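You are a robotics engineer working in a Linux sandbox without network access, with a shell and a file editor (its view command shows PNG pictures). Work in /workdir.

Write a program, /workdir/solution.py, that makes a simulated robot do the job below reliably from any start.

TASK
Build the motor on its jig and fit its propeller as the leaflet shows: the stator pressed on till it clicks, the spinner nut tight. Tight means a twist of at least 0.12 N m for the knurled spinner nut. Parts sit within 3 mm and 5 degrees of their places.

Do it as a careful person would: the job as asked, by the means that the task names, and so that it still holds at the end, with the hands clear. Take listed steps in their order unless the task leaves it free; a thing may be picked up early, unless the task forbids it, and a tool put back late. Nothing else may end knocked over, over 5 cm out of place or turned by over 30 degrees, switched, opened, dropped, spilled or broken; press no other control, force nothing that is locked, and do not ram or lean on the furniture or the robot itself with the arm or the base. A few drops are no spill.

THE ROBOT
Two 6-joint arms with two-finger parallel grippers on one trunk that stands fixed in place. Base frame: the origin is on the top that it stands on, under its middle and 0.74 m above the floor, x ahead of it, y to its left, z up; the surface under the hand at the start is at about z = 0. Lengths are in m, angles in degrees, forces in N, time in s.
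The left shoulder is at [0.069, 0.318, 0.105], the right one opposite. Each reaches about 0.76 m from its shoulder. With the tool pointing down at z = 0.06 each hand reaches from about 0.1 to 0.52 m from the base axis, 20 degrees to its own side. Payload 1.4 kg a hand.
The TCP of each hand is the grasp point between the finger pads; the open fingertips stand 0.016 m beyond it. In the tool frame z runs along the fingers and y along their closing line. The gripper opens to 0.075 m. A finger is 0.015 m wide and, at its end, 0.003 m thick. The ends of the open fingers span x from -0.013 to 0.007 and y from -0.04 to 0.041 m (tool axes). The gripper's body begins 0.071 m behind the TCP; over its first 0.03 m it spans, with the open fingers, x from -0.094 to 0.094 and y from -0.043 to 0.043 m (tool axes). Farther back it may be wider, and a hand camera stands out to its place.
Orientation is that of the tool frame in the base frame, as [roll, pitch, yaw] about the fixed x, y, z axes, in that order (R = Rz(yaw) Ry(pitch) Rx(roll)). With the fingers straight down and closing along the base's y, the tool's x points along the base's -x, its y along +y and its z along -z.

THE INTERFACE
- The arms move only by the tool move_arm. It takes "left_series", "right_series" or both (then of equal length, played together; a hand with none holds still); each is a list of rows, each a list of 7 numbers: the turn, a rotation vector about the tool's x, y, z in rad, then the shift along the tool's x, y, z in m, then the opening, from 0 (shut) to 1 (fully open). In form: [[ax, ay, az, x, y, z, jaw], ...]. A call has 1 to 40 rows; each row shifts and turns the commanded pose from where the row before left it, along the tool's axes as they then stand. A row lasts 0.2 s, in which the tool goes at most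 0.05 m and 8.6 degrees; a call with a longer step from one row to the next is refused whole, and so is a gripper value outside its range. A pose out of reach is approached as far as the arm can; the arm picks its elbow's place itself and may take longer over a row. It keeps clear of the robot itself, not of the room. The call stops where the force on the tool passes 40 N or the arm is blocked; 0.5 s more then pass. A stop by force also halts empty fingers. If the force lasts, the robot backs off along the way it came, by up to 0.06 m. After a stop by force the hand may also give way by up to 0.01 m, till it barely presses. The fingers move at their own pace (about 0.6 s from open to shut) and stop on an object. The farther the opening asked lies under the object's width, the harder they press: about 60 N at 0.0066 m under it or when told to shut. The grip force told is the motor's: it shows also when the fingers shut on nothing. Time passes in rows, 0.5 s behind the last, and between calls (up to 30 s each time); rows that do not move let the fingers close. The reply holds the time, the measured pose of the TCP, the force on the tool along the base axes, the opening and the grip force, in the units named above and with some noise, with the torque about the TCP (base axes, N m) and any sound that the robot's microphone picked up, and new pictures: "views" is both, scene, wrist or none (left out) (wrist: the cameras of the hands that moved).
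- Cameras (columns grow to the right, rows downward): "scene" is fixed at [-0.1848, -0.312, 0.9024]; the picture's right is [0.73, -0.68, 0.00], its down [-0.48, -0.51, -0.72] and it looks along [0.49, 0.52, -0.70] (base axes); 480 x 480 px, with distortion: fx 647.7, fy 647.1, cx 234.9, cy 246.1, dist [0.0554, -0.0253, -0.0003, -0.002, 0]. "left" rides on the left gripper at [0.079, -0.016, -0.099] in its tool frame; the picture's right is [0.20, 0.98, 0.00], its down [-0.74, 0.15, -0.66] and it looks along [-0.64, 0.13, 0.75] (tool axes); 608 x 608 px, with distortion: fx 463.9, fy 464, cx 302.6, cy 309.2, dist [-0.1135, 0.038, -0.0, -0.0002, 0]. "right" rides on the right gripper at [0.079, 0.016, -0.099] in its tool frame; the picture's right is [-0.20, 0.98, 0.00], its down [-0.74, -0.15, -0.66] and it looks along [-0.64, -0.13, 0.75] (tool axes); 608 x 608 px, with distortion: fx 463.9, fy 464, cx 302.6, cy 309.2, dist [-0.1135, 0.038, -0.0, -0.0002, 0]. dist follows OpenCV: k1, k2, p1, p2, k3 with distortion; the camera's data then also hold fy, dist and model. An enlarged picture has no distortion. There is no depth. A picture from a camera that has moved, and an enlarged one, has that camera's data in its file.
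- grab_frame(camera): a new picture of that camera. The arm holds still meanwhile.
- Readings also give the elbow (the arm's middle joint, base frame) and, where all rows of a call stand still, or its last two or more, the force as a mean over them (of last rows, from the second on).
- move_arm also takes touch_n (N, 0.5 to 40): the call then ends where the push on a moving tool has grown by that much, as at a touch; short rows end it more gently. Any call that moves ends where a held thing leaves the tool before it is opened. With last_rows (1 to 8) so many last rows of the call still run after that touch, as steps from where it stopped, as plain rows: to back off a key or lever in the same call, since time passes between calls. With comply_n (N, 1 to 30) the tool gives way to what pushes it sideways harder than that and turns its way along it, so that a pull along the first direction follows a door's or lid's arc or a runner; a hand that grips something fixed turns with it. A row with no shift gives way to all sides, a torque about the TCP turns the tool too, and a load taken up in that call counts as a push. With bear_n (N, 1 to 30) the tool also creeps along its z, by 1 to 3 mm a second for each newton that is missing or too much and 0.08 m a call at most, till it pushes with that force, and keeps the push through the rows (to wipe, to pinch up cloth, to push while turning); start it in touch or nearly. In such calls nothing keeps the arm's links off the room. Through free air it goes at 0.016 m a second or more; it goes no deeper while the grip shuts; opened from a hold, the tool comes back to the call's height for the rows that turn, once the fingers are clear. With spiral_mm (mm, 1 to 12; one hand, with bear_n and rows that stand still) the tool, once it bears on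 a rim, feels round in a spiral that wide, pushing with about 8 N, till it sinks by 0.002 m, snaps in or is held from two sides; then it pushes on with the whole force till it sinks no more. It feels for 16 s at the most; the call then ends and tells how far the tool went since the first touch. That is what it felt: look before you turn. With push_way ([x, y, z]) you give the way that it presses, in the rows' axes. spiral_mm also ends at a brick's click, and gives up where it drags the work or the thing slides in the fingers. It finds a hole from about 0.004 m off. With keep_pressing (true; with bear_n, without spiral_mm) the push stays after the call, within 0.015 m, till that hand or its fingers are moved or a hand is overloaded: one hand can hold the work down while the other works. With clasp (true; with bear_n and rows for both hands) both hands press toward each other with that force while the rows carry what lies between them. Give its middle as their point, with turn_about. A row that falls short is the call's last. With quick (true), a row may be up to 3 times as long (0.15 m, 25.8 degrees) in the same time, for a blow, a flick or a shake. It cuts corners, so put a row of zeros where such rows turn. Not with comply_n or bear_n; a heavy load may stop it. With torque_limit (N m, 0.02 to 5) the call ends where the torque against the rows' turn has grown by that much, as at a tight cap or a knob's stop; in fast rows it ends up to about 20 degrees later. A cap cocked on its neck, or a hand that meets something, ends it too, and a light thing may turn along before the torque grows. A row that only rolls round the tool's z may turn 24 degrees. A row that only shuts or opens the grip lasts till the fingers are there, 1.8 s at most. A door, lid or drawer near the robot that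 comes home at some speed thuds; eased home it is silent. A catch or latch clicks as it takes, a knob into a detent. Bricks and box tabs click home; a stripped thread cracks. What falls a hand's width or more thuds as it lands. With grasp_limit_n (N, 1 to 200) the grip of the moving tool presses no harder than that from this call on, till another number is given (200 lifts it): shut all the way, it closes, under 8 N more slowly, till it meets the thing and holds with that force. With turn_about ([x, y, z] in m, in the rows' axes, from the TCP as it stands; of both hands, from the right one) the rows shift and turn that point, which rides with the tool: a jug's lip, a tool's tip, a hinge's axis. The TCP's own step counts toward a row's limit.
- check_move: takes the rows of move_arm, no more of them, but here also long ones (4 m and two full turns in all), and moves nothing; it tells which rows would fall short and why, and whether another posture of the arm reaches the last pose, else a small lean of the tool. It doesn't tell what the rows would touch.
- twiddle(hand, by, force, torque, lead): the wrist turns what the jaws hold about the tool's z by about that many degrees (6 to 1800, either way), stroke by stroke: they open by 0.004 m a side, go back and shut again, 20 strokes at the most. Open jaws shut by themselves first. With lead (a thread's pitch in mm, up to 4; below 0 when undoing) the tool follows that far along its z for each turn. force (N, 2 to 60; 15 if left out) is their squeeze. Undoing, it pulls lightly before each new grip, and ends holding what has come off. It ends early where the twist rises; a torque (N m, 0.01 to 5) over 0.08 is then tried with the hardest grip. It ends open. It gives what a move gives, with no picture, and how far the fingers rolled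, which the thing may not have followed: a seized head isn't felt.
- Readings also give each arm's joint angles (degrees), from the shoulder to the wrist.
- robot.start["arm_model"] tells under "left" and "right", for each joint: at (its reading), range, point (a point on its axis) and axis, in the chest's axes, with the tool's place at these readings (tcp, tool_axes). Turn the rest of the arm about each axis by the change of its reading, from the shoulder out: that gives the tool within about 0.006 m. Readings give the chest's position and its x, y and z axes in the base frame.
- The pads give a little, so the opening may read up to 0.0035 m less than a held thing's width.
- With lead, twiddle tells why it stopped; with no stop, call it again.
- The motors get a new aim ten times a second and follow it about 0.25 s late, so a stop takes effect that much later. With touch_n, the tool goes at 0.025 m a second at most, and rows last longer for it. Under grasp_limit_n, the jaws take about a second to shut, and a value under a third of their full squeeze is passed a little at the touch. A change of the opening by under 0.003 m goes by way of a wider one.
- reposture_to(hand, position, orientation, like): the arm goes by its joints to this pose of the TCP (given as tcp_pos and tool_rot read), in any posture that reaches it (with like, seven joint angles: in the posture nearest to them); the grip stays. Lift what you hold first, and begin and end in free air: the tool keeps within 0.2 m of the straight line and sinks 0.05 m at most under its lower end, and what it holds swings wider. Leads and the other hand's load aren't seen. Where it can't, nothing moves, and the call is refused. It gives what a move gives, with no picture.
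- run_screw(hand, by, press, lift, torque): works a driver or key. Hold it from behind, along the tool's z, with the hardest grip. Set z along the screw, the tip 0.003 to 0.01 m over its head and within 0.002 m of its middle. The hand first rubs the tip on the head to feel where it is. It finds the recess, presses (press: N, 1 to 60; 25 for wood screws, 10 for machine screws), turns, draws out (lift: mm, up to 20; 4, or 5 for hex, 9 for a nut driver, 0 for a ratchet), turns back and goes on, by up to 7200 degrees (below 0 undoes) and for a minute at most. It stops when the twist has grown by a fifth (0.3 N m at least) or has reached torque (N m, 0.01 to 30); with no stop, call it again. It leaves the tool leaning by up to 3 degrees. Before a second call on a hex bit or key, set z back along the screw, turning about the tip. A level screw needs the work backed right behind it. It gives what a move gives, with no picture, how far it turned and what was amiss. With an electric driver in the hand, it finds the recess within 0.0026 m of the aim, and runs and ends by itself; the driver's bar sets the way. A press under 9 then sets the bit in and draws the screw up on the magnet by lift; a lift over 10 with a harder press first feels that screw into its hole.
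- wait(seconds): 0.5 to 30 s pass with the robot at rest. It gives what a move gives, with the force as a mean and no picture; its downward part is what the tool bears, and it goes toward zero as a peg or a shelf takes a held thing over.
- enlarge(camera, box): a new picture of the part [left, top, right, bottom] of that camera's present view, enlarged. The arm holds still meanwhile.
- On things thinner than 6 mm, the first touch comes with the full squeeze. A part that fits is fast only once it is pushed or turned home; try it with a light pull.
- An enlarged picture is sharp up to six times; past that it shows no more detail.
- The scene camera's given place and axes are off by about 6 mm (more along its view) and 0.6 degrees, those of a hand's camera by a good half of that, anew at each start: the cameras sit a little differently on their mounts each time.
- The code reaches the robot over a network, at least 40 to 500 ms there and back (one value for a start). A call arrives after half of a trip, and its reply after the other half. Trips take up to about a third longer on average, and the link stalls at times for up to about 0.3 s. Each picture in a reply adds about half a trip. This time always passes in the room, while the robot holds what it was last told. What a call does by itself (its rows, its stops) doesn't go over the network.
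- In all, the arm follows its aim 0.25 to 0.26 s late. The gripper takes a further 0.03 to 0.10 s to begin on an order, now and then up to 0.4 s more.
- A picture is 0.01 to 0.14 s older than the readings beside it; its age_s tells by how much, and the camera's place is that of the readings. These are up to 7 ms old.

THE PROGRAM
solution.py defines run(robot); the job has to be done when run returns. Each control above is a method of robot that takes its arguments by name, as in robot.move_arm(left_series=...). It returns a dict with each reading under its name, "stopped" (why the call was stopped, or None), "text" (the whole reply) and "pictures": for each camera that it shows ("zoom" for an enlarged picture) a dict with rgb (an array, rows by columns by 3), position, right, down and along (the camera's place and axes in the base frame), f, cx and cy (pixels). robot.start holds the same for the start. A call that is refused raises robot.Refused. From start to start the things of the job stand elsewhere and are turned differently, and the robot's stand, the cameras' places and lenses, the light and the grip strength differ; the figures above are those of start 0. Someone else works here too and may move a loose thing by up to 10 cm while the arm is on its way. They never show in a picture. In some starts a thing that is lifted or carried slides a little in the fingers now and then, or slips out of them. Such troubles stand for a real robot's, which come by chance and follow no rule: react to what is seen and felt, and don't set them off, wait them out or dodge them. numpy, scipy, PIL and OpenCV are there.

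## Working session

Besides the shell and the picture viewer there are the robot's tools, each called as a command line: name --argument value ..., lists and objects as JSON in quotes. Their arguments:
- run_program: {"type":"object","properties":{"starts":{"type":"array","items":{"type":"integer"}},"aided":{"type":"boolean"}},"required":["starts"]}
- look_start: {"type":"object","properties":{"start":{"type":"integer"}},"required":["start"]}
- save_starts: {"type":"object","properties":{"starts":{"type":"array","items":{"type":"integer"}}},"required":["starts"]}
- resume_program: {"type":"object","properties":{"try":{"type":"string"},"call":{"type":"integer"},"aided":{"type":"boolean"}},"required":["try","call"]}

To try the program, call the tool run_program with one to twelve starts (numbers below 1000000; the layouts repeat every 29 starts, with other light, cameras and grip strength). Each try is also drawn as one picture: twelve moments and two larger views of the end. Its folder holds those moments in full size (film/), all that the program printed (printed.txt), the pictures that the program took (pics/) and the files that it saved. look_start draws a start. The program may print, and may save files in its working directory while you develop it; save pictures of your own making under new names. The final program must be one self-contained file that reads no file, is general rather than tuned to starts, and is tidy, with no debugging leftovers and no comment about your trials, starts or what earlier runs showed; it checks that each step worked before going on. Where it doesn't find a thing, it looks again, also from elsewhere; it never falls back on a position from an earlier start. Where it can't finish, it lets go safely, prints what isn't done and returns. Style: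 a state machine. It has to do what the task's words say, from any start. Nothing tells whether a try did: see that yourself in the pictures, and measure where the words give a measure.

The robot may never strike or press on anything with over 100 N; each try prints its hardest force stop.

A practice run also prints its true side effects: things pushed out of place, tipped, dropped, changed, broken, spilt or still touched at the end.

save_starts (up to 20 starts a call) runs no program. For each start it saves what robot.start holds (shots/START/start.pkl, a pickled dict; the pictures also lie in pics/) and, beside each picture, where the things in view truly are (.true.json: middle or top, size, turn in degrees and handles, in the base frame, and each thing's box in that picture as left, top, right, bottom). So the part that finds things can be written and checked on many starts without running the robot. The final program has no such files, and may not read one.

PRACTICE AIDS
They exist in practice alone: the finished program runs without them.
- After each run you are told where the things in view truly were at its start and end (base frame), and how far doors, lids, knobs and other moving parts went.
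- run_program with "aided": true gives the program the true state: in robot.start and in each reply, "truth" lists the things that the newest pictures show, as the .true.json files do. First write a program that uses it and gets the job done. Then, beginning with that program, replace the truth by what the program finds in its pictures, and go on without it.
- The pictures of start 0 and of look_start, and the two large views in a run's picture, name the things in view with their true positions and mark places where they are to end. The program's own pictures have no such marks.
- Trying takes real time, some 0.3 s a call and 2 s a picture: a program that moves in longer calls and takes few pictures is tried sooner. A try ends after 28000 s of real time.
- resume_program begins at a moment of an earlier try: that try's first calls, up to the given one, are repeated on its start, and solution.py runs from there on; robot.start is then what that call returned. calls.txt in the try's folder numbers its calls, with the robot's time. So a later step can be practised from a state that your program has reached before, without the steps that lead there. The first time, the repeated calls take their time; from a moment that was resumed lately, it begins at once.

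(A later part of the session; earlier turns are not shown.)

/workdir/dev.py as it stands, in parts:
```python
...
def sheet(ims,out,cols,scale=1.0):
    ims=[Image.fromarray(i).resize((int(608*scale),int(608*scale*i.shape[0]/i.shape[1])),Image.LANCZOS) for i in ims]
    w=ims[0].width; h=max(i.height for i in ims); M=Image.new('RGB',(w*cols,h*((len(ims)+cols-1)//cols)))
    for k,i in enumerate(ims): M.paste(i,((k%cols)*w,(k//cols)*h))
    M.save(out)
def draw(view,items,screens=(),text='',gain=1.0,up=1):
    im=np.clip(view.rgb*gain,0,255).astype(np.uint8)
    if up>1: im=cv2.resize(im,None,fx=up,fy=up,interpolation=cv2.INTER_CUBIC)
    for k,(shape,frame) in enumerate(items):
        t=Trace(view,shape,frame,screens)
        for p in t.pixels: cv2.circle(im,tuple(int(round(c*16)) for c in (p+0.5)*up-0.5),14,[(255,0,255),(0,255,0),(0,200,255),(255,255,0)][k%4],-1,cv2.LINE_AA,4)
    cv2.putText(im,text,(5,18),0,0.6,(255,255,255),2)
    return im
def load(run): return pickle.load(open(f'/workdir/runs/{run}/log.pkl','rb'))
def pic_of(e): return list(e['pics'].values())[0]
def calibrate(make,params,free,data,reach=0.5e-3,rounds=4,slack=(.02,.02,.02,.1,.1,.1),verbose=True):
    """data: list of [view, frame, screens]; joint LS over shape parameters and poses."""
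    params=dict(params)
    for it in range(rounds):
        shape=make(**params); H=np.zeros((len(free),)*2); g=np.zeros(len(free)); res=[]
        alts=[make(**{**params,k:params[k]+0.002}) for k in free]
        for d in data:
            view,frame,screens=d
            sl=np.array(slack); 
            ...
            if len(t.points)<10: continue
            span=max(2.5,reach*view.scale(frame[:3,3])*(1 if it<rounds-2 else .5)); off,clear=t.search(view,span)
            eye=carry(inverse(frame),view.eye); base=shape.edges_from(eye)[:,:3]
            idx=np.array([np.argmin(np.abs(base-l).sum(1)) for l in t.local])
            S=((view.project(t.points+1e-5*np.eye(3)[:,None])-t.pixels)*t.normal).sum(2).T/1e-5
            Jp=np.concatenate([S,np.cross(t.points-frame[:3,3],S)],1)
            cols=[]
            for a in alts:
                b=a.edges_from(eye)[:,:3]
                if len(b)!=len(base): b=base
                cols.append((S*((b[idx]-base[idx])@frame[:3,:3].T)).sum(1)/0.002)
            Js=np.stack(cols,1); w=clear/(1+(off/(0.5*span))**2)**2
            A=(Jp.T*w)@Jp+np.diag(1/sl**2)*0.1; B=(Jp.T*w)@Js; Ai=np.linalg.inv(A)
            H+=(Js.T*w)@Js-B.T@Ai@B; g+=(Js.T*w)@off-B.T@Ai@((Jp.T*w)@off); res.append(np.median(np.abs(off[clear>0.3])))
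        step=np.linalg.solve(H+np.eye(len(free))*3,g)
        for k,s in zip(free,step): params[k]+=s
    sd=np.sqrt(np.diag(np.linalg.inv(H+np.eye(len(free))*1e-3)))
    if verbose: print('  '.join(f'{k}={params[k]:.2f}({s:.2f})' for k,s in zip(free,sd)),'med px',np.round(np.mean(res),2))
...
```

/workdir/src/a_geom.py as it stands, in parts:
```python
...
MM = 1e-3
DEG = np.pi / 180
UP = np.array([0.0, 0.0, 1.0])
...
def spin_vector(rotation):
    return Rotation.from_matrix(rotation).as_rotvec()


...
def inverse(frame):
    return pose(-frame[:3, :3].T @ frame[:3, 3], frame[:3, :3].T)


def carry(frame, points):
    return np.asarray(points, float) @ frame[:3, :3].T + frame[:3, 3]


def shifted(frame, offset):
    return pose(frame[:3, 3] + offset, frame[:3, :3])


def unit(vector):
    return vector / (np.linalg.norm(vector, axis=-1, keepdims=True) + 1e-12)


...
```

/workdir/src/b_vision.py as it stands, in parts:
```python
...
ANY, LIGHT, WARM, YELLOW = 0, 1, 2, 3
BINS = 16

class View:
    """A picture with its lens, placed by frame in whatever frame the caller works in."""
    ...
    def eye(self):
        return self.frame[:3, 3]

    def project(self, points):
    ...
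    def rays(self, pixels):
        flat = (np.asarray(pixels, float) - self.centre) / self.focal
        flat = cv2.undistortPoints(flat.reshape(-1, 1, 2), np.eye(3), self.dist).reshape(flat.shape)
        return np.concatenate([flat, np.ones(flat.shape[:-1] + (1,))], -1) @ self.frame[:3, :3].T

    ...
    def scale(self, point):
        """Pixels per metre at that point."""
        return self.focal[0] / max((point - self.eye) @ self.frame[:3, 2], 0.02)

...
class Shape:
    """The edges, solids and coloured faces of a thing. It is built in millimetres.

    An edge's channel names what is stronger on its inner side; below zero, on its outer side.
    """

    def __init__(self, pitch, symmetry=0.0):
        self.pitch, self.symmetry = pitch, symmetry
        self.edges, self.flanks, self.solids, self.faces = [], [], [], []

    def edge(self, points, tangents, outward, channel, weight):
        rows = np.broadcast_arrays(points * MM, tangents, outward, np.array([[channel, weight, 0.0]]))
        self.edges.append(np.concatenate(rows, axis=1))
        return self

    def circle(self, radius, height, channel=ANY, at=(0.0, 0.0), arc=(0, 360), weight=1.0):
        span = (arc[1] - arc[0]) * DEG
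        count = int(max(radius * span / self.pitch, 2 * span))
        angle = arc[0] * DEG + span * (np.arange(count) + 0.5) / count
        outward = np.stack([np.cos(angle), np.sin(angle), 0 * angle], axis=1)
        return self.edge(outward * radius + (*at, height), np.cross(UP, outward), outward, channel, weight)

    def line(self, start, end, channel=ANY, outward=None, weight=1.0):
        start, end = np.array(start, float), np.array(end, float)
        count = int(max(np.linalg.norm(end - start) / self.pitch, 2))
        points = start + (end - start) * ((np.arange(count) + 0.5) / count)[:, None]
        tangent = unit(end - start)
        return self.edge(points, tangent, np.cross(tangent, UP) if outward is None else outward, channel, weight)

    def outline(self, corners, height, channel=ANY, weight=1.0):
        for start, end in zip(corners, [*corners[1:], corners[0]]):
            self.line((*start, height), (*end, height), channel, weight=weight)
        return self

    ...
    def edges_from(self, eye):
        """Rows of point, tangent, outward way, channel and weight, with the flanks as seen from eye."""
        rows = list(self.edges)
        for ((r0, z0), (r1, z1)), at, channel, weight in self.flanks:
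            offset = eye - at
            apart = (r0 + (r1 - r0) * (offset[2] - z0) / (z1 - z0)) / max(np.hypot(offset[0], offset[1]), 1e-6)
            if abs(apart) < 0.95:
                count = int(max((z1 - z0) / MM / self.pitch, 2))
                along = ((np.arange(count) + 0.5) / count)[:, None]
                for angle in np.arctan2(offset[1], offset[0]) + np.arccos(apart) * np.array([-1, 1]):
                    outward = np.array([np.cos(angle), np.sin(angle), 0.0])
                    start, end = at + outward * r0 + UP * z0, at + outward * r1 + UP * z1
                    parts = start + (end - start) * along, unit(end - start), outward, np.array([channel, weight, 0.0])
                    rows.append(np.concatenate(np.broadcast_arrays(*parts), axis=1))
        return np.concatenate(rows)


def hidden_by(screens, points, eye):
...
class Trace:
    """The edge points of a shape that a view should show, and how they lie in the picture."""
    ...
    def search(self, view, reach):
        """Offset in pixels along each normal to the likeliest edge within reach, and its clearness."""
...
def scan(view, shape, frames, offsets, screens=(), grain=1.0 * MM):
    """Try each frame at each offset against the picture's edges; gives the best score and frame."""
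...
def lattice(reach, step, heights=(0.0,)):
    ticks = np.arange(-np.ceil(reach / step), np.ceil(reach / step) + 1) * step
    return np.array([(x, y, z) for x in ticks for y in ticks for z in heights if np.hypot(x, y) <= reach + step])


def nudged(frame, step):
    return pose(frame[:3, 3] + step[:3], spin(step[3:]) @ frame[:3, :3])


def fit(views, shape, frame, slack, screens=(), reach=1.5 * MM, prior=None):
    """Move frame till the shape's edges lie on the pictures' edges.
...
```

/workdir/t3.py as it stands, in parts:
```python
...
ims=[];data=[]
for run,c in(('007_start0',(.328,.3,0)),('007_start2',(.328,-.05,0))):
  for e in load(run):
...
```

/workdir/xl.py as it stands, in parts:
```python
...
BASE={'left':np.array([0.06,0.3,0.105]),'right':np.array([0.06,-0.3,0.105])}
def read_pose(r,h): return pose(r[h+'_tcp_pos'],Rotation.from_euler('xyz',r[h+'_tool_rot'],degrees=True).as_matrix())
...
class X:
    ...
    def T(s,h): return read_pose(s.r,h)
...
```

View /workdir/v/a.png

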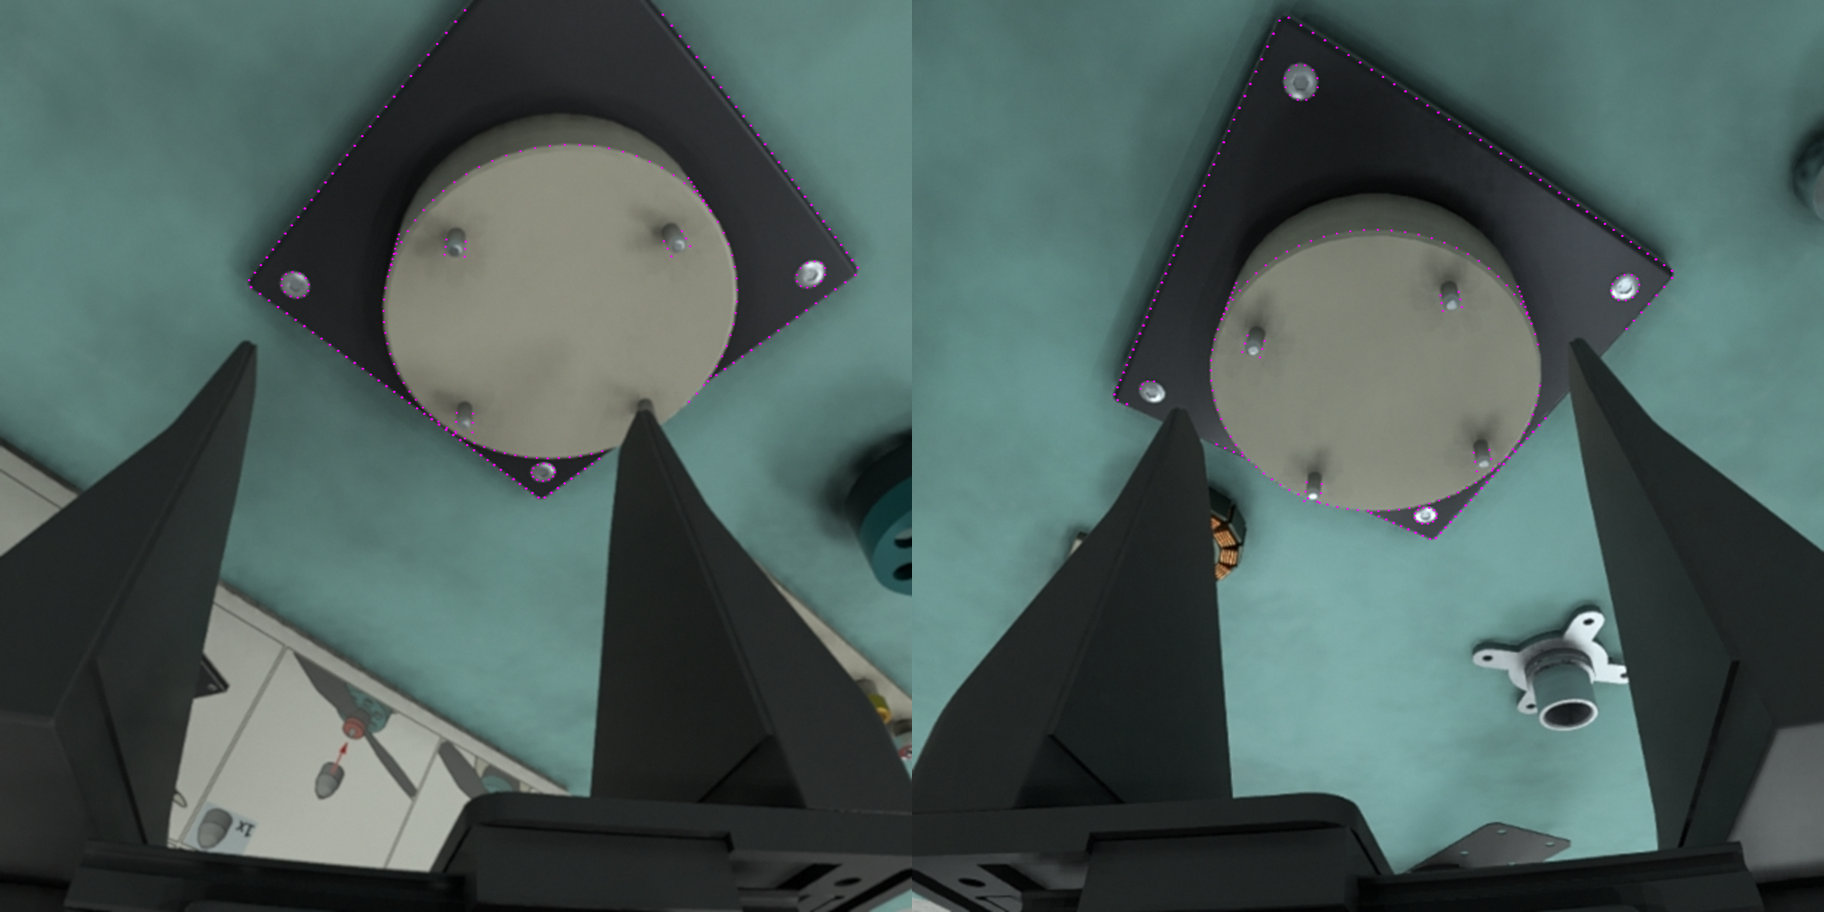

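```bash
cd /workdir && python3 - <<'EOF'
exec(open('dev.py').read())
L=load('007_start0')
z=[e for e in L if e['tag']=='tipzoom']; f=[e for e in L if e['tag']=='tips']
def g(im): return (255*np.clip(im/130,0,1)**0.8).astype(np.uint8)
def grid(im):
    im=g(im).copy()
    for k in range(0,608,50):
        cv2.putText(im,str(k),(k,10),0,0.35,(255,0,0),1); cv2.putText(im,str(k),(0,k+3),0,0.35,(255,0,0),1)
        for j in range(0,608,50): im[j,k]=(255,0,0); im[min(j+1,607),k]=(255,0,0)
    return im
sheet([grid(pic_of(e)['rgb']) for e in (z[3],z[4],f[4],z[0],z[1],f[0])],'v/a.png',3,1)
EOF
```

```text
(no output)
```

View /workdir/v/a.png

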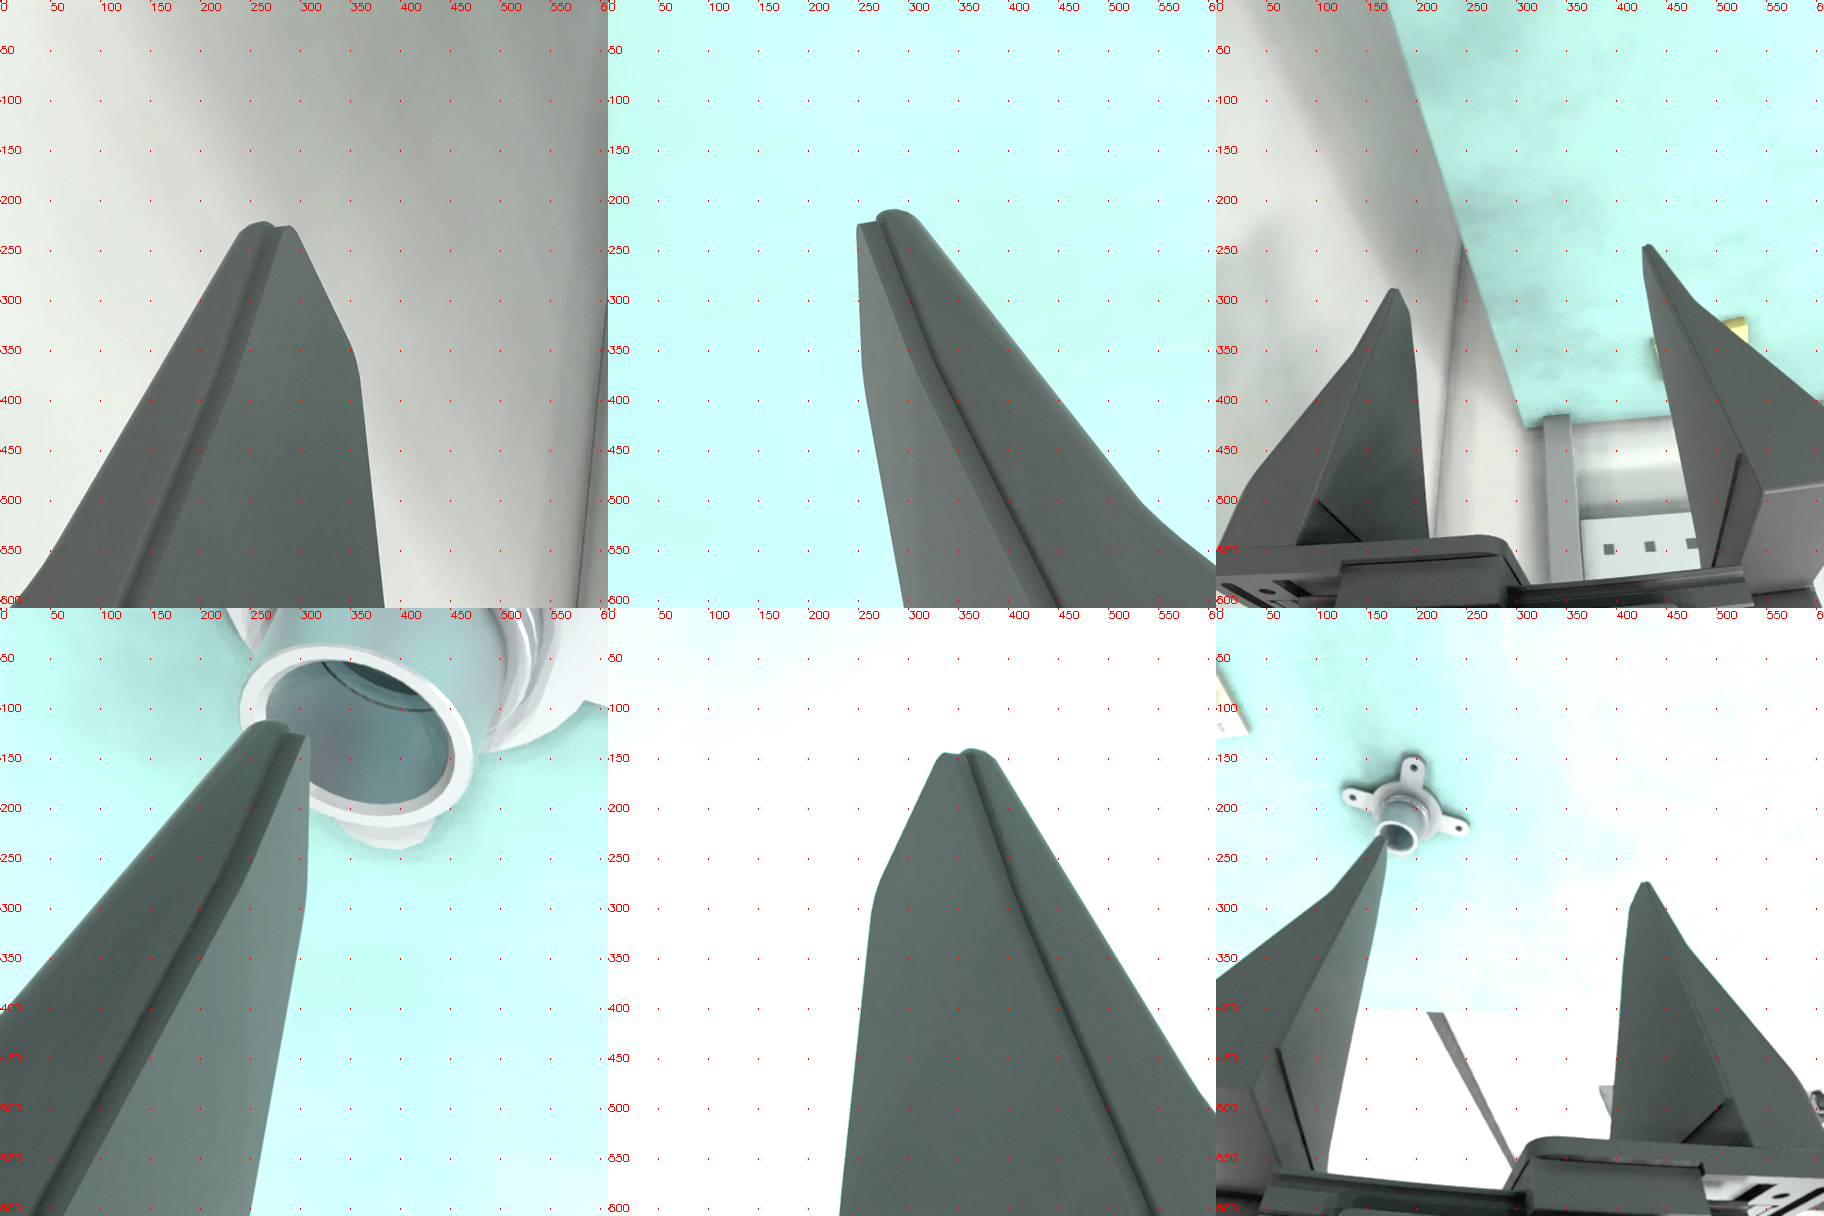

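```bash
cd /workdir && python3 - <<'EOF'
exec(open('dev.py').read())
L=load('007_start0')
z=[e for e in L if e['tag']=='tipzoom']; f=[e for e in L if e['tag']=='tips']
def tri(ea,ua,eb,ub):
    # symmetric points (x,-y,z) and (x,+y,z) in the tool frame
    A=[];b=[]
    for e,u,s in((ea,ua,-1),(eb,ub,1)):
        v=View(pic_of(e)); T=read_pose(e['state'],e['hand']); v.frame=inverse(T)@v.frame
        d=unit(v.rays(np.array([u],float))[0]); P=np.eye(3)-np.outer(d,d)
        A.append(P@np.diag([1,s,1])); b.append(P@v.eye)
    A=np.vstack(A);b=np.concatenate(b); p=np.linalg.lstsq(A,b,rcond=None)[0]
    # with known y
    out=[np.round(p*1e3,1)]
    for e,u,s in((ea,ua,-1),(eb,ub,1)): pass
    return out
def triw(ea,ua,eb,ub,w):
    r=[]
    for e,u in((ea,ua),(eb,ub)):
        v=View(pic_of(e)); T=read_pose(e['state'],e['hand']); v.frame=inverse(T)@v.frame; r.append(unit(v.rays(np.array([u],float))[0]))
    t=np.linalg.lstsq(np.stack([-r[0],r[1]],1),[0,w,0],rcond=None)[0]
    return np.round((v.eye+(r[0]*t[0]+r[1]*t[1])/2)*1e3,1)
for name,a,ua,b,ub,w in[('R near',z[3],(292,226),z[4],(249,226),.075),('R far',z[3],(356,358),z[4],(254,368),.075),('R padnear',z[3],(248,335),z[4],(298,342),.075),
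  ('L near',z[0],(305,127),z[1],(332,146),.075),('L far',z[0],(307,283),z[1],(267,283),.075),
  ('R rootfar',f[4],(100,499),f[4],(525,453),.075),('R root2',f[4],(140,535),f[4],(500,566),.075),('L rootnear',f[0],(62,441),f[0],(514,492),.075)]:
    print(name,triw(a,ua,b,ub,w))
def onplane(e,u,y):
    v=View(pic_of(e)); T=read_pose(e['state'],e['hand']); v.frame=inverse(T)@v.frame; d=v.rays(np.array([u],float))[0]
    return np.round((v.eye+d*(y*1e-3-v.eye[1])/d[1])*1e3,1)
for u in[(292,226),(356,358),(384,600),(248,335),(125,600)]: print('R A',onplane(z[3],u,-37.5))
for u in[(212,536),(100,499),(80,543)]: print('R A full',onplane(f[4],u,-37.5))
for u in[(332,146),(267,283),(232,600)]: print('L B',onplane(z[1],u,37.5))
for u in[(394,530),(514,492),(535,535)]: print('L B full',onplane(f[0],u,37.5))
EOF
```

```text
R near [-1.  -1.5 13.5]
R far [-11.1  -1.5  13.6]
R padnear [-0.2 -1.3  2.4]
L near [ 5.9 -1.1 11.3]
L far [-4.4 -0.9 11.7]
R rootfar [  7.5   0.5 -59.9]
R root2 [-15.3  -2.8 -63.2]
L rootnear [ 13.3  -2.4 -61.8]
R A [  1.1 -37.5  10.4]
R A [ -9.  -37.5  10.4]
R A [-18.7 -37.5   0.1]
R A [  1.9 -37.5   0.2]
R A [  4.6 -37.5 -21.3]
R A full [-49.3 -37.5 -43.5]
R A full [  6.7 -37.5 -59.6]
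R A full [  8.3 -37.5 -68.5]
L B [ 4.3 37.5 13.5]
L B [-6.  37.5 13.5]
L B [-18.7  37.5  -0.3]
L B full [-47.8  37.5 -42.8]
L B full [ 10.1  37.5 -60.2]
L B full [ 11.8  37.5 -68.9]
```

```bash
cd /workdir && python3 - <<'EOF'
import re
s=open('src/b_vision.py').read()
s=s.replace('''    def edge(self, points, tangents, outward, channel, weight):
        rows = np.broadcast_arrays(points * MM, tangents, outward, np.array([[channel, weight, 0.0]]))''','''    def edge(self, points, tangents, outward, channel, weight, side=BOTH):
        rows = np.broadcast_arrays(points * MM, tangents, outward, np.array([[channel, weight, side]]))''')
s=s.replace("arc=(0, 360), weight=1.0):","arc=(0, 360), weight=1.0, side=BOTH):").replace("np.cross(UP, outward), outward, channel, weight)","np.cross(UP, outward), outward, channel, weight, side)")
s=s.replace("outward=None, weight=1.0):","outward=None, weight=1.0, side=BOTH):").replace("""        return self.edge(points, tangent, np.cross(tangent, UP) if outward is None else outward, channel, weight)""","""        outward = np.cross(tangent, UP) if outward is None else outward
        return self.edge(points, tangent, outward, channel, weight, side)""")
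s=s.replace("def outline(self, corners, height, channel=ANY, weight=1.0):","def outline(self, corners, height, channel=ANY, weight=1.0, side=BOTH):").replace("channel, weight=weight)","channel, weight=weight, side=side)")
s=s.replace("BINS = 16","BOTH, NEAR, FAR = 0, 1, -1\nBINS = 16")
s=s.replace("""        return np.concatenate(rows)

""","""        rows = np.concatenate(rows)
        return rows[rows[:, 11] * (unit(eye - rows[:, :3]) * rows[:, 6:9]).sum(1) >= 0]

""")
s=s.replace("np.array([channel, weight, 0.0])","np.array([channel, weight, BOTH])")
s=s.replace("""below zero, on its outer side.
""","""below zero, on its outer side.
    An edge marked NEAR or FAR counts only where its outer side faces toward or away from the eye.
""")
open('src/b_vision.py','w').write(s)
s=open('dev.py').read()
s=s.replace("""                b=a.edges_from(eye)[:,:3]
                if len(b)!=len(base): b=base""","""                b=a.edges_from(eye)[:,:3]
                if len(b)!=len(base): b=base""")
open('dev.py','w').write(s)
EOF
cat > t4.py <<'EOF'
exec(open('dev.py').read())
def tips(xa=2.5,zt=12.5,wt=10.1,xc=-47,yc=0,xd=3.5,yd=3.6,xe=5,ye=6.5,xf=8,yf=14,xg=12,yg=26,yb=0):
    f=Shape(1.0); w=37.5
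    for s in(-1,1):
        o=np.array([0,-s,0.]); P=lambda x,y,z:(x,s*(w+y),z)
        f.line(P(xa-1,0,zt),P(xa-wt+1,0,zt),-LIGHT,o,weight=2)
        f.line(P(xa-wt-1.5,yb,zt-1.6),P(xc,yc,-40),-LIGHT,o)
        f.line(P(xd,yd,10),P(xe,ye,-6),-LIGHT,-o,weight=2)
        f.line(P(xf,yf,-20),P(xg,yg,-42),-LIGHT,-o)
    return f
data=[];names=[]
for s in range(20):
  d=pickle.load(open(f'shots/{s}/start.pkl','rb'))
  for h in BASE:
    v=View(d['pictures'][h]); v.frame=inverse(read_pose(d,h))@v.frame
    sg=1 if h=='left' else -1
    sc,F=scan(v,tips(),[np.eye(4)],lattice(.006,.001,np.arange(-4,5)*.0015),grain=.8e-3)
    data.append([v,F,()]); names.append((s,h))
import inspect
P={k:p.default for k,p in inspect.signature(tips).parameters.items()}
sl=(.005,.005,.005,.006,.006,.006)
P=calibrate(tips,P,['xd','yd','xe','ye','xf','yf','xg','yg','xc'],data,reach=2e-3,rounds=4,slack=sl)
P=calibrate(tips,P,['xd','yd','xe','ye','xf','yf','xg','yg','xc','wt','yc','yb'],data,reach=.7e-3,rounds=4,slack=sl)
R=[]
for d in data:
    F,sup,_=fit([d[0]],tips(**P),d[1],sl,reach=1e-3,prior=np.eye(4)); R.append([*F[:3,3]*1e3,*spin_vector(F[:3,:3])/DEG,sup])
R=np.array(R); print(np.round(R[:10],2)); print(R[0::2].mean(0),R[1::2].mean(0),R.std(0),R[:,-1].min())
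sheet([draw(v,[(tips(**P),F)],up=2) for v,F,scr in (data[0],data[3])],'v/a.png',2,1.2)
EOF
python3 t4.py
```

```text
xd=6.25(0.11)  yd=2.36(0.08)  xe=7.79(0.14)  ye=3.86(0.09)  xf=9.19(1.01)  yf=10.62(1.54)  xg=14.25(0.60)  yg=21.20(0.94)  xc=-44.04(0.24) med px 0.18
xd=6.20(2.48)  yd=1.92(0.29)  xe=7.05(2.50)  ye=4.02(0.40)  xf=8.91(2.94)  yf=10.37(2.62)  xg=13.85(2.80)  yg=20.81(2.36)  xc=-44.69(3.24)  wt=7.94(2.50)  yc=0.04(0.48)  yb=-0.67(0.11) med px 0.16
[[ 1.98 -1.63 -0.63 -0.44 -0.28  0.24  0.8 ]
 [-5.17 -1.24  0.37  0.43 -0.15 -0.24  0.81]
 [ 2.95  1.43 -2.54 -0.61  0.1   0.3   0.66]
 [-0.98 -1.64  5.8   0.7   0.15 -0.59  0.72]
 [-2.17 -2.02  8.46 -0.33 -0.09  0.18  0.75]
 [ 2.57  1.71 -0.77  0.43 -0.24 -0.32  0.82]
 [ 7.6  -2.61 -3.41 -0.51  0.03  0.39  0.79]
 [ 7.48  4.47 -2.06  0.47 -0.07 -0.33  0.81]
 [-2.78 -2.62  0.6  -0.47 -0.22  0.21  0.83]
 [ 0.24  3.44  3.    0.36 -0.01 -0.27  0.76]]
[ 0.9598 -0.7566  1.9659 -0.454  -0.1451  0.2631  0.7928] [ 1.1838  0.0406  2.0119  0.484  -0.1292 -0.3173  0.7922] [3.3279 2.1716 3.8168 0.4847 0.1077 0.3061 0.0461] 0.6352941176470588
```

View /workdir/v/a.png

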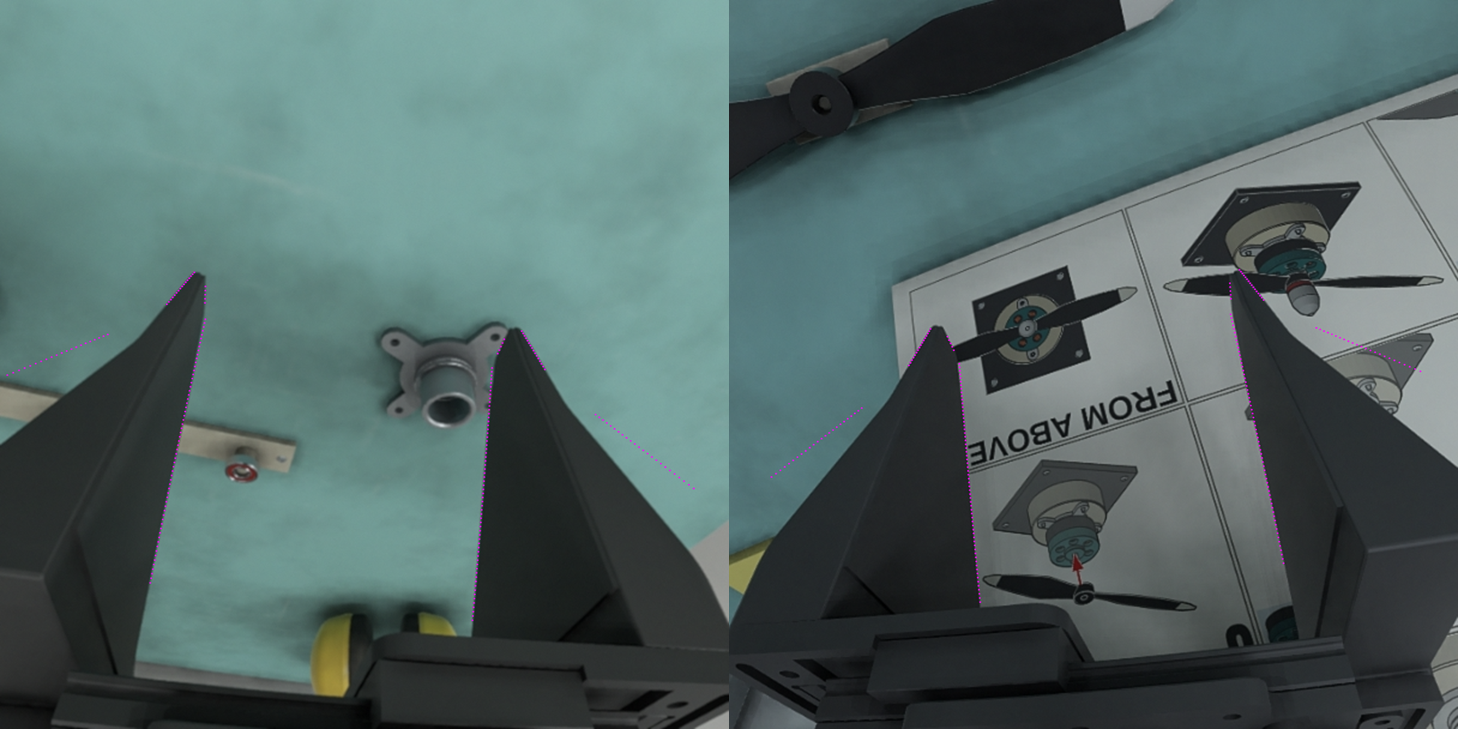

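```bash
cd /workdir && cat > t4.py <<'EOF'
exec(open('dev.py').read())
def tips(xa=2.5,zt=12.5,wt=10.1,xc=-44.5,yc=0,xd=3.5,yd=2.6,xe=5,ye=4.5,xf=5.5,yf=8,xg=9,yg=20,yb=0,zb=0,dzt=0):
    f=Shape(1.0); w=37.5
    for s in(-1,1):
        o=np.array([0,-s,0.]); P=lambda x,y,z:(x,s*(w+y),z)
        f.line(P(xa-1,0,zt),P(xa-wt+1,0,zt+dzt),-LIGHT,o,weight=2)
        f.line(P(xa-wt-1.5,yb,zt-1.6+zb),P(xc,yc,-40),-LIGHT,o)
        f.line(P(xd,yd,10),P(xe,ye,-6),-LIGHT,-o,weight=2)
        f.line(P(xf,yf,-16),P(xg,yg,-40),-LIGHT,-o)
    return f
d=pickle.load(open(f'shots/0/start.pkl','rb')); v=View(d['pictures']['left']); v.frame=inverse(read_pose(d,'left'))@v.frame
v.frame=shifted(v.frame,-np.array([0.9,-1.1,-1.2])*1e-3)
for u in((112.5,287),(0,383),(472,340),(575,462)):
    r=v.rays(np.array([u],float))[0]
    print([np.round((v.eye+r*(x*1e-3-v.eye[0])/r[0])*1e3,1) for x in(3,6,9)])
data=[]
for s in range(20):
  d=pickle.load(open(f'shots/{s}/start.pkl','rb'))
  for h in BASE:
    v=View(d['pictures'][h]); v.frame=inverse(read_pose(d,h))@v.frame
    sc,F=scan(v,tips(),[np.eye(4)],lattice(.009,.001,np.arange(-6,7)*.0015),grain=.8e-3)
    data.append([v,F,()])
import inspect
P={k:p.default for k,p in inspect.signature(tips).parameters.items()}
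sl=(.005,.005,.005,.001,.001,.001)
P=calibrate(tips,P,['xd','yd','xe','ye','xf','yf','xg','yg','xc'],data,reach=3e-3,rounds=5,slack=sl)
P=calibrate(tips,P,['xd','yd','xe','ye','xf','yf','xg','yg','xc','zb'],data,reach=.7e-3,rounds=4,slack=sl)
R=[]
for d in data:
    F,sup,_=fit([d[0]],tips(**P),d[1],(.005,.005,.005,.006,.006,.006),reach=1e-3,prior=np.eye(4)); R.append([*F[:3,3]*1e3,*spin_vector(F[:3,:3])/DEG,sup])
R=np.array(R); print(np.round(R[:4],2)); print(R[0::2].mean(0),R[1::2].mean(0),R.std(0),R[:,-1].min())
sheet([draw(v,[(tips(**P),F)],up=2) for v,F,scr in (data[0],data[3])],'v/a.png',2,1.0)
EOF
python3 t4.py
```

```text
[array([  3. , -46.3, -12.3]), array([  6. , -45.1, -15.7]), array([  9. , -43.9, -19.2])]
[array([  3. , -58.1, -44.4]), array([  6. , -56.4, -46.5]), array([  9. , -54.7, -48.7])]
[array([  3. ,  46.6, -11.3]), array([  6. ,  44.2, -14.7]), array([  9. ,  41.7, -18.2])]
[array([  3. ,  61.8, -46.7]), array([  6. ,  58.7, -48.7]), array([  9. ,  55.7, -50.7])]
xd=5.99(0.11)  yd=2.35(0.08)  xe=6.53(0.11)  ye=4.77(0.08)  xf=10.36(0.24)  yf=0.32(0.34)  xg=8.99(0.42)  yg=17.14(0.55)  xc=-44.20(0.09) med px 0.49
xd=6.46(2.45)  yd=2.35(0.08)  xe=6.88(2.45)  ye=4.87(0.08)  xf=9.54(2.46)  yf=3.52(0.31)  xg=7.99(2.46)  yg=15.65(0.29)  xc=-43.81(2.45)  zb=-0.42(3.55) med px 0.33
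[[ 1.13 -1.52 -0.58 -0.39 -0.08  0.18  0.95]
 [-6.13 -1.47  0.82  0.48 -0.27 -0.27  0.91]
 [ 2.1   1.52 -2.65 -0.54  0.47  0.22  0.82]
 [-1.98 -1.85  6.17  0.78  0.32 -0.51  0.81]]
[ 0.1069 -0.6472  1.9755 -0.3702  0.1013  0.2042  0.9339] [ 0.3178 -0.0834  2.0776  0.4069  0.1294 -0.2632  0.925 ] [3.3666 2.1819 3.8679 0.4197 0.1997 0.2526 0.0491] 0.7666666666666667
```

```bash
cd /workdir && python3 - <<'EOF'
s=open('t4.py').read()
s=s.replace("zt=12.5","zt=14.5").replace("xf=5.5,yf=8,xg=9,yg=20","xf=6,yf=8.2,xg=6,yg=18.8").replace("P(xf,yf,-16),P(xg,yg,-40)","P(xf,yf,-16),P(xg,yg,-42)").replace("xd=3.5,yd=2.6,xe=5,ye=4.5","xd=4.5,yd=2.9,xe=5.5,ye=5.6").replace("P(xd,yd,10),P(xe,ye,-6)","P(xd,yd,12),P(xe,ye,-6)").replace("P(xc,yc,-40)","P(xc,yc,-38)")
s=s.replace("for u in((112.5,287),(0,383),(472,340),(575,462)):","for u in():")
s=s.replace("data,reach=.7e-3,rounds=4,slack=sl)","data,reach=.7e-3,rounds=6,slack=sl)").replace("'xc','zb']","'xc','zb','yc','yb','dzt']").replace("reach=3e-3,rounds=5","reach=1.5e-3,rounds=5")
open('t4.py','w').write(s)
EOF
python3 t4.py
```

```text
xd=6.19(0.12)  yd=2.33(0.08)  xe=6.73(0.11)  ye=5.10(0.07)  xf=7.87(0.12)  yf=5.99(0.10)  xg=9.29(0.14)  yg=15.32(0.14)  xc=-44.01(0.10) med px 0.26
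xd=6.48(2.45)  yd=2.54(0.11)  xe=6.77(2.45)  ye=5.51(0.12)  xf=7.53(2.46)  yf=6.93(0.21)  xg=8.30(2.46)  yg=17.00(0.27)  xc=-48.27(2.34)  zb=-3.82(2.78)  yc=1.30(0.11)  yb=-0.57(0.12)  dzt=-0.65(0.16) med px 0.13
[[ 0.82 -1.52 -2.31 -0.32 -0.2   0.05  1.  ]
 [-6.43 -1.48 -0.98  0.42 -0.46 -0.21  1.  ]
 [ 1.77  1.53 -4.4  -0.43  0.44  0.04  0.87]
 [-2.25 -1.89  4.28  0.59  0.25 -0.51  0.89]]
[-0.1979 -0.6203  0.2221 -0.2475  0.0172  0.1081  0.9727] [ 0.0261 -0.1105  0.2901  0.2842  0.0162 -0.1849  0.9741] [3.3791 2.1795 3.8694 0.3178 0.2304 0.1912 0.0444] 0.8107142857142857
```

```bash
cd /workdir && python3 - <<'EOF'
s=open('dev.py').read()
i=s.index('def calibrate')
s=s[:i]+'''def calibrate(make,params,free,data,reach=0.5e-3,rounds=4,slack=(.02,.02,.02,.1,.1,.1),verbose=True,damp=3,refit=True):
    """data: list of [views, frame, screens]; joint LS over shape parameters and poses."""
    params=dict(params); sl=np.array(slack)
    for it in range(rounds):
        shape=make(**params); H=np.zeros((len(free),)*2); g=np.zeros(len(free)); res=[]
        alts=[make(**{**params,k:params[k]+0.0002}) for k in free]; back=[]
        for d in data:
            views,frame,screens=d
            if not isinstance(views,list): views=[views]
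            if refit and it==0: frame,sup,_=fit(views,shape,frame,sl,screens,reach=reach*2); d[1]=frame
            A=np.diag(1/sl**2)*0.1; B=np.zeros((6,len(free))); a=np.zeros(6)
            for view in views:
                t=Trace(view,shape,frame,screens)
                if len(t.points)<10: continue
                span=max(2.5,reach*view.scale(frame[:3,3])*(1 if it<rounds//2 else .5)); off,clear=t.search(view,span)
                eye=carry(inverse(frame),view.eye); base=shape.edges_from(eye)[:,:3]
                idx=np.array([np.argmin(np.abs(base-l).sum(1)) for l in t.local])
                S=((view.project(t.points+1e-5*np.eye(3)[:,None])-t.pixels)*t.normal).sum(2).T/1e-5
                Jp=np.concatenate([S,np.cross(t.points-frame[:3,3],S)],1)
                cols=[]
                for alt in alts:
                    b=alt.edges_from(eye)[:,:3]
                    if len(b)!=len(base): b=base
                    cols.append((S*((b[idx]-base[idx])@frame[:3,:3].T)).sum(1)/0.0002)
                Js=np.stack(cols,1); w=t.weight*clear/(1+(off/(0.5*span))**2)**2
                A+=(Jp.T*w)@Jp; B+=(Jp.T*w)@Js; a+=(Jp.T*w)@off
                H+=(Js.T*w)@Js; g+=(Js.T*w)@off; res.append(np.median(np.abs(off[clear>0.3])))
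            Ai=np.linalg.inv(A); H-=B.T@Ai@B; g-=B.T@Ai@a; back.append((Ai,B,a))
        step=np.linalg.solve(H+np.eye(len(free))*damp,g)
        for k,s in zip(free,step): params[k]+=s
        for d,(Ai,B,a) in zip(data,back): d[1]=nudged(d[1],Ai@(a-B@step))
    sd=np.sqrt(np.diag(np.linalg.inv(H+np.eye(len(free))*1e-3)))
    if verbose: print('  '.join(f'{k}={params[k]:.2f}({s:.2f})' for k,s in zip(free,sd)),'med px',np.round(np.nanmean(res),2))
    return params
import inspect
def defaults(f): return {k:p.default for k,p in inspect.signature(f).parameters.items()}
'''
open('dev.py','w').write(s)
EOF
cat > t5.py <<'EOF'
exec(open('dev.py').read())
def tips(xa=3.5,zt=14,wt=10.1,xc=-22,zb=0,xd=5.5,yd=2.9,xe=6,ye=5.3,xh=4.4,yb=0,yc=0,yt=0):
    f=Shape(0.4); w=37.5
    for s in(-1,1):
        o=np.array([0,-s,0.]); P=lambda x,y,z:(x,s*(w+y),z)
        f.line(P(xa-.8,0,zt),P(xa-wt+1,yt,zt),-LIGHT,o,weight=2)
        f.line(P(xa-wt-2,yb,zt-2+zb),P(xc,yc,-3),-LIGHT,o)
        f.line(P(xd,yd,12),P(xe,ye,-4),-LIGHT,-o)
        f.line(P(xa,0.15,zt),P(xa,0.75,zt),-LIGHT,UP,weight=5)
        f.line(P(xh,1.3,14.5),P(xh,1.9,14.5),-LIGHT,UP,weight=5)
    return f
data=[]
for run in('007_start0','007_start2'):
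  L=load(run); z=[e for e in L if e['tag']=='tipzoom']
  for pair in (z[0:2],z[3:5]):
    vs=[]
    for e in pair:
        v=View(pic_of(e)); v.frame=inverse(read_pose(e['state'],e['hand']))@v.frame; vs.append(v)
    vs[1].frame=vs[0].frame
    sc,F=scan(vs[0],tips(),[np.eye(4)],lattice(.009,.0005,np.arange(-12,13)*.0007),grain=.4e-3)
    best=None
    for k in np.arange(-16,17)*1e-3:
        G=shifted(F,unit(carry(F,[0,-.0375,.014])-vs[0].eye)*k); s2=scan(vs[1],tips(),[G],np.zeros((1,3)),grain=.4e-3)[0]
        if best is None or s2>best[0]: best=(s2,G)
    data.append([vs,best[1],()])
P=defaults(tips); sl=(.005,.005,.005,.0003,.0003,.0003)
P=calibrate(tips,P,['xd','yd','xe','ye','xc','zb','xh'],data,reach=1e-3,rounds=8,slack=sl)
P=calibrate(tips,P,['xd','yd','xe','ye','xc','zb','xh','yb','yc','yt'],data,reach=.3e-3,rounds=6,slack=sl)
for d in data:
    F,sup,_=fit(d[0],tips(**P),d[1],(.005,.005,.005,.003,.003,.003),reach=.5e-3,prior=np.eye(4)); print(np.round([*F[:3,3]*1e3,*spin_vector(F[:3,:3])/DEG,sup],2))
sheet([draw(v,[(tips(**P),F)]) for vs,F,scr in data[:2] for v in vs],'v/a.png',4,.75)
EOF
python3 t5.py
```

```text
xd=4.09(0.04)  yd=3.12(0.03)  xe=4.03(0.06)  ye=6.00(0.04)  xc=-22.17(0.05)  zb=0.33(0.05)  xh=3.66(0.01) med px 0.12
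xd=4.02(0.05)  yd=3.18(0.04)  xe=3.95(0.06)  ye=6.06(0.05)  xc=-22.53(0.16)  zb=0.36(0.12)  xh=3.70(0.01)  yb=0.01(0.02)  yc=0.05(0.03)  yt=0.00(0.01) med px 0.09
[ 2.15 -1.   -2.12 -0.19 -0.2  -0.13  0.95]
[-4.47 -1.46 -0.22  0.19 -0.38 -0.05  0.98]
[-2.   -1.38  6.98  0.24  0.36 -0.11  0.8 ]
[ 2.96  1.15 -2.14 -0.14 -0.14 -0.15  0.92]
```

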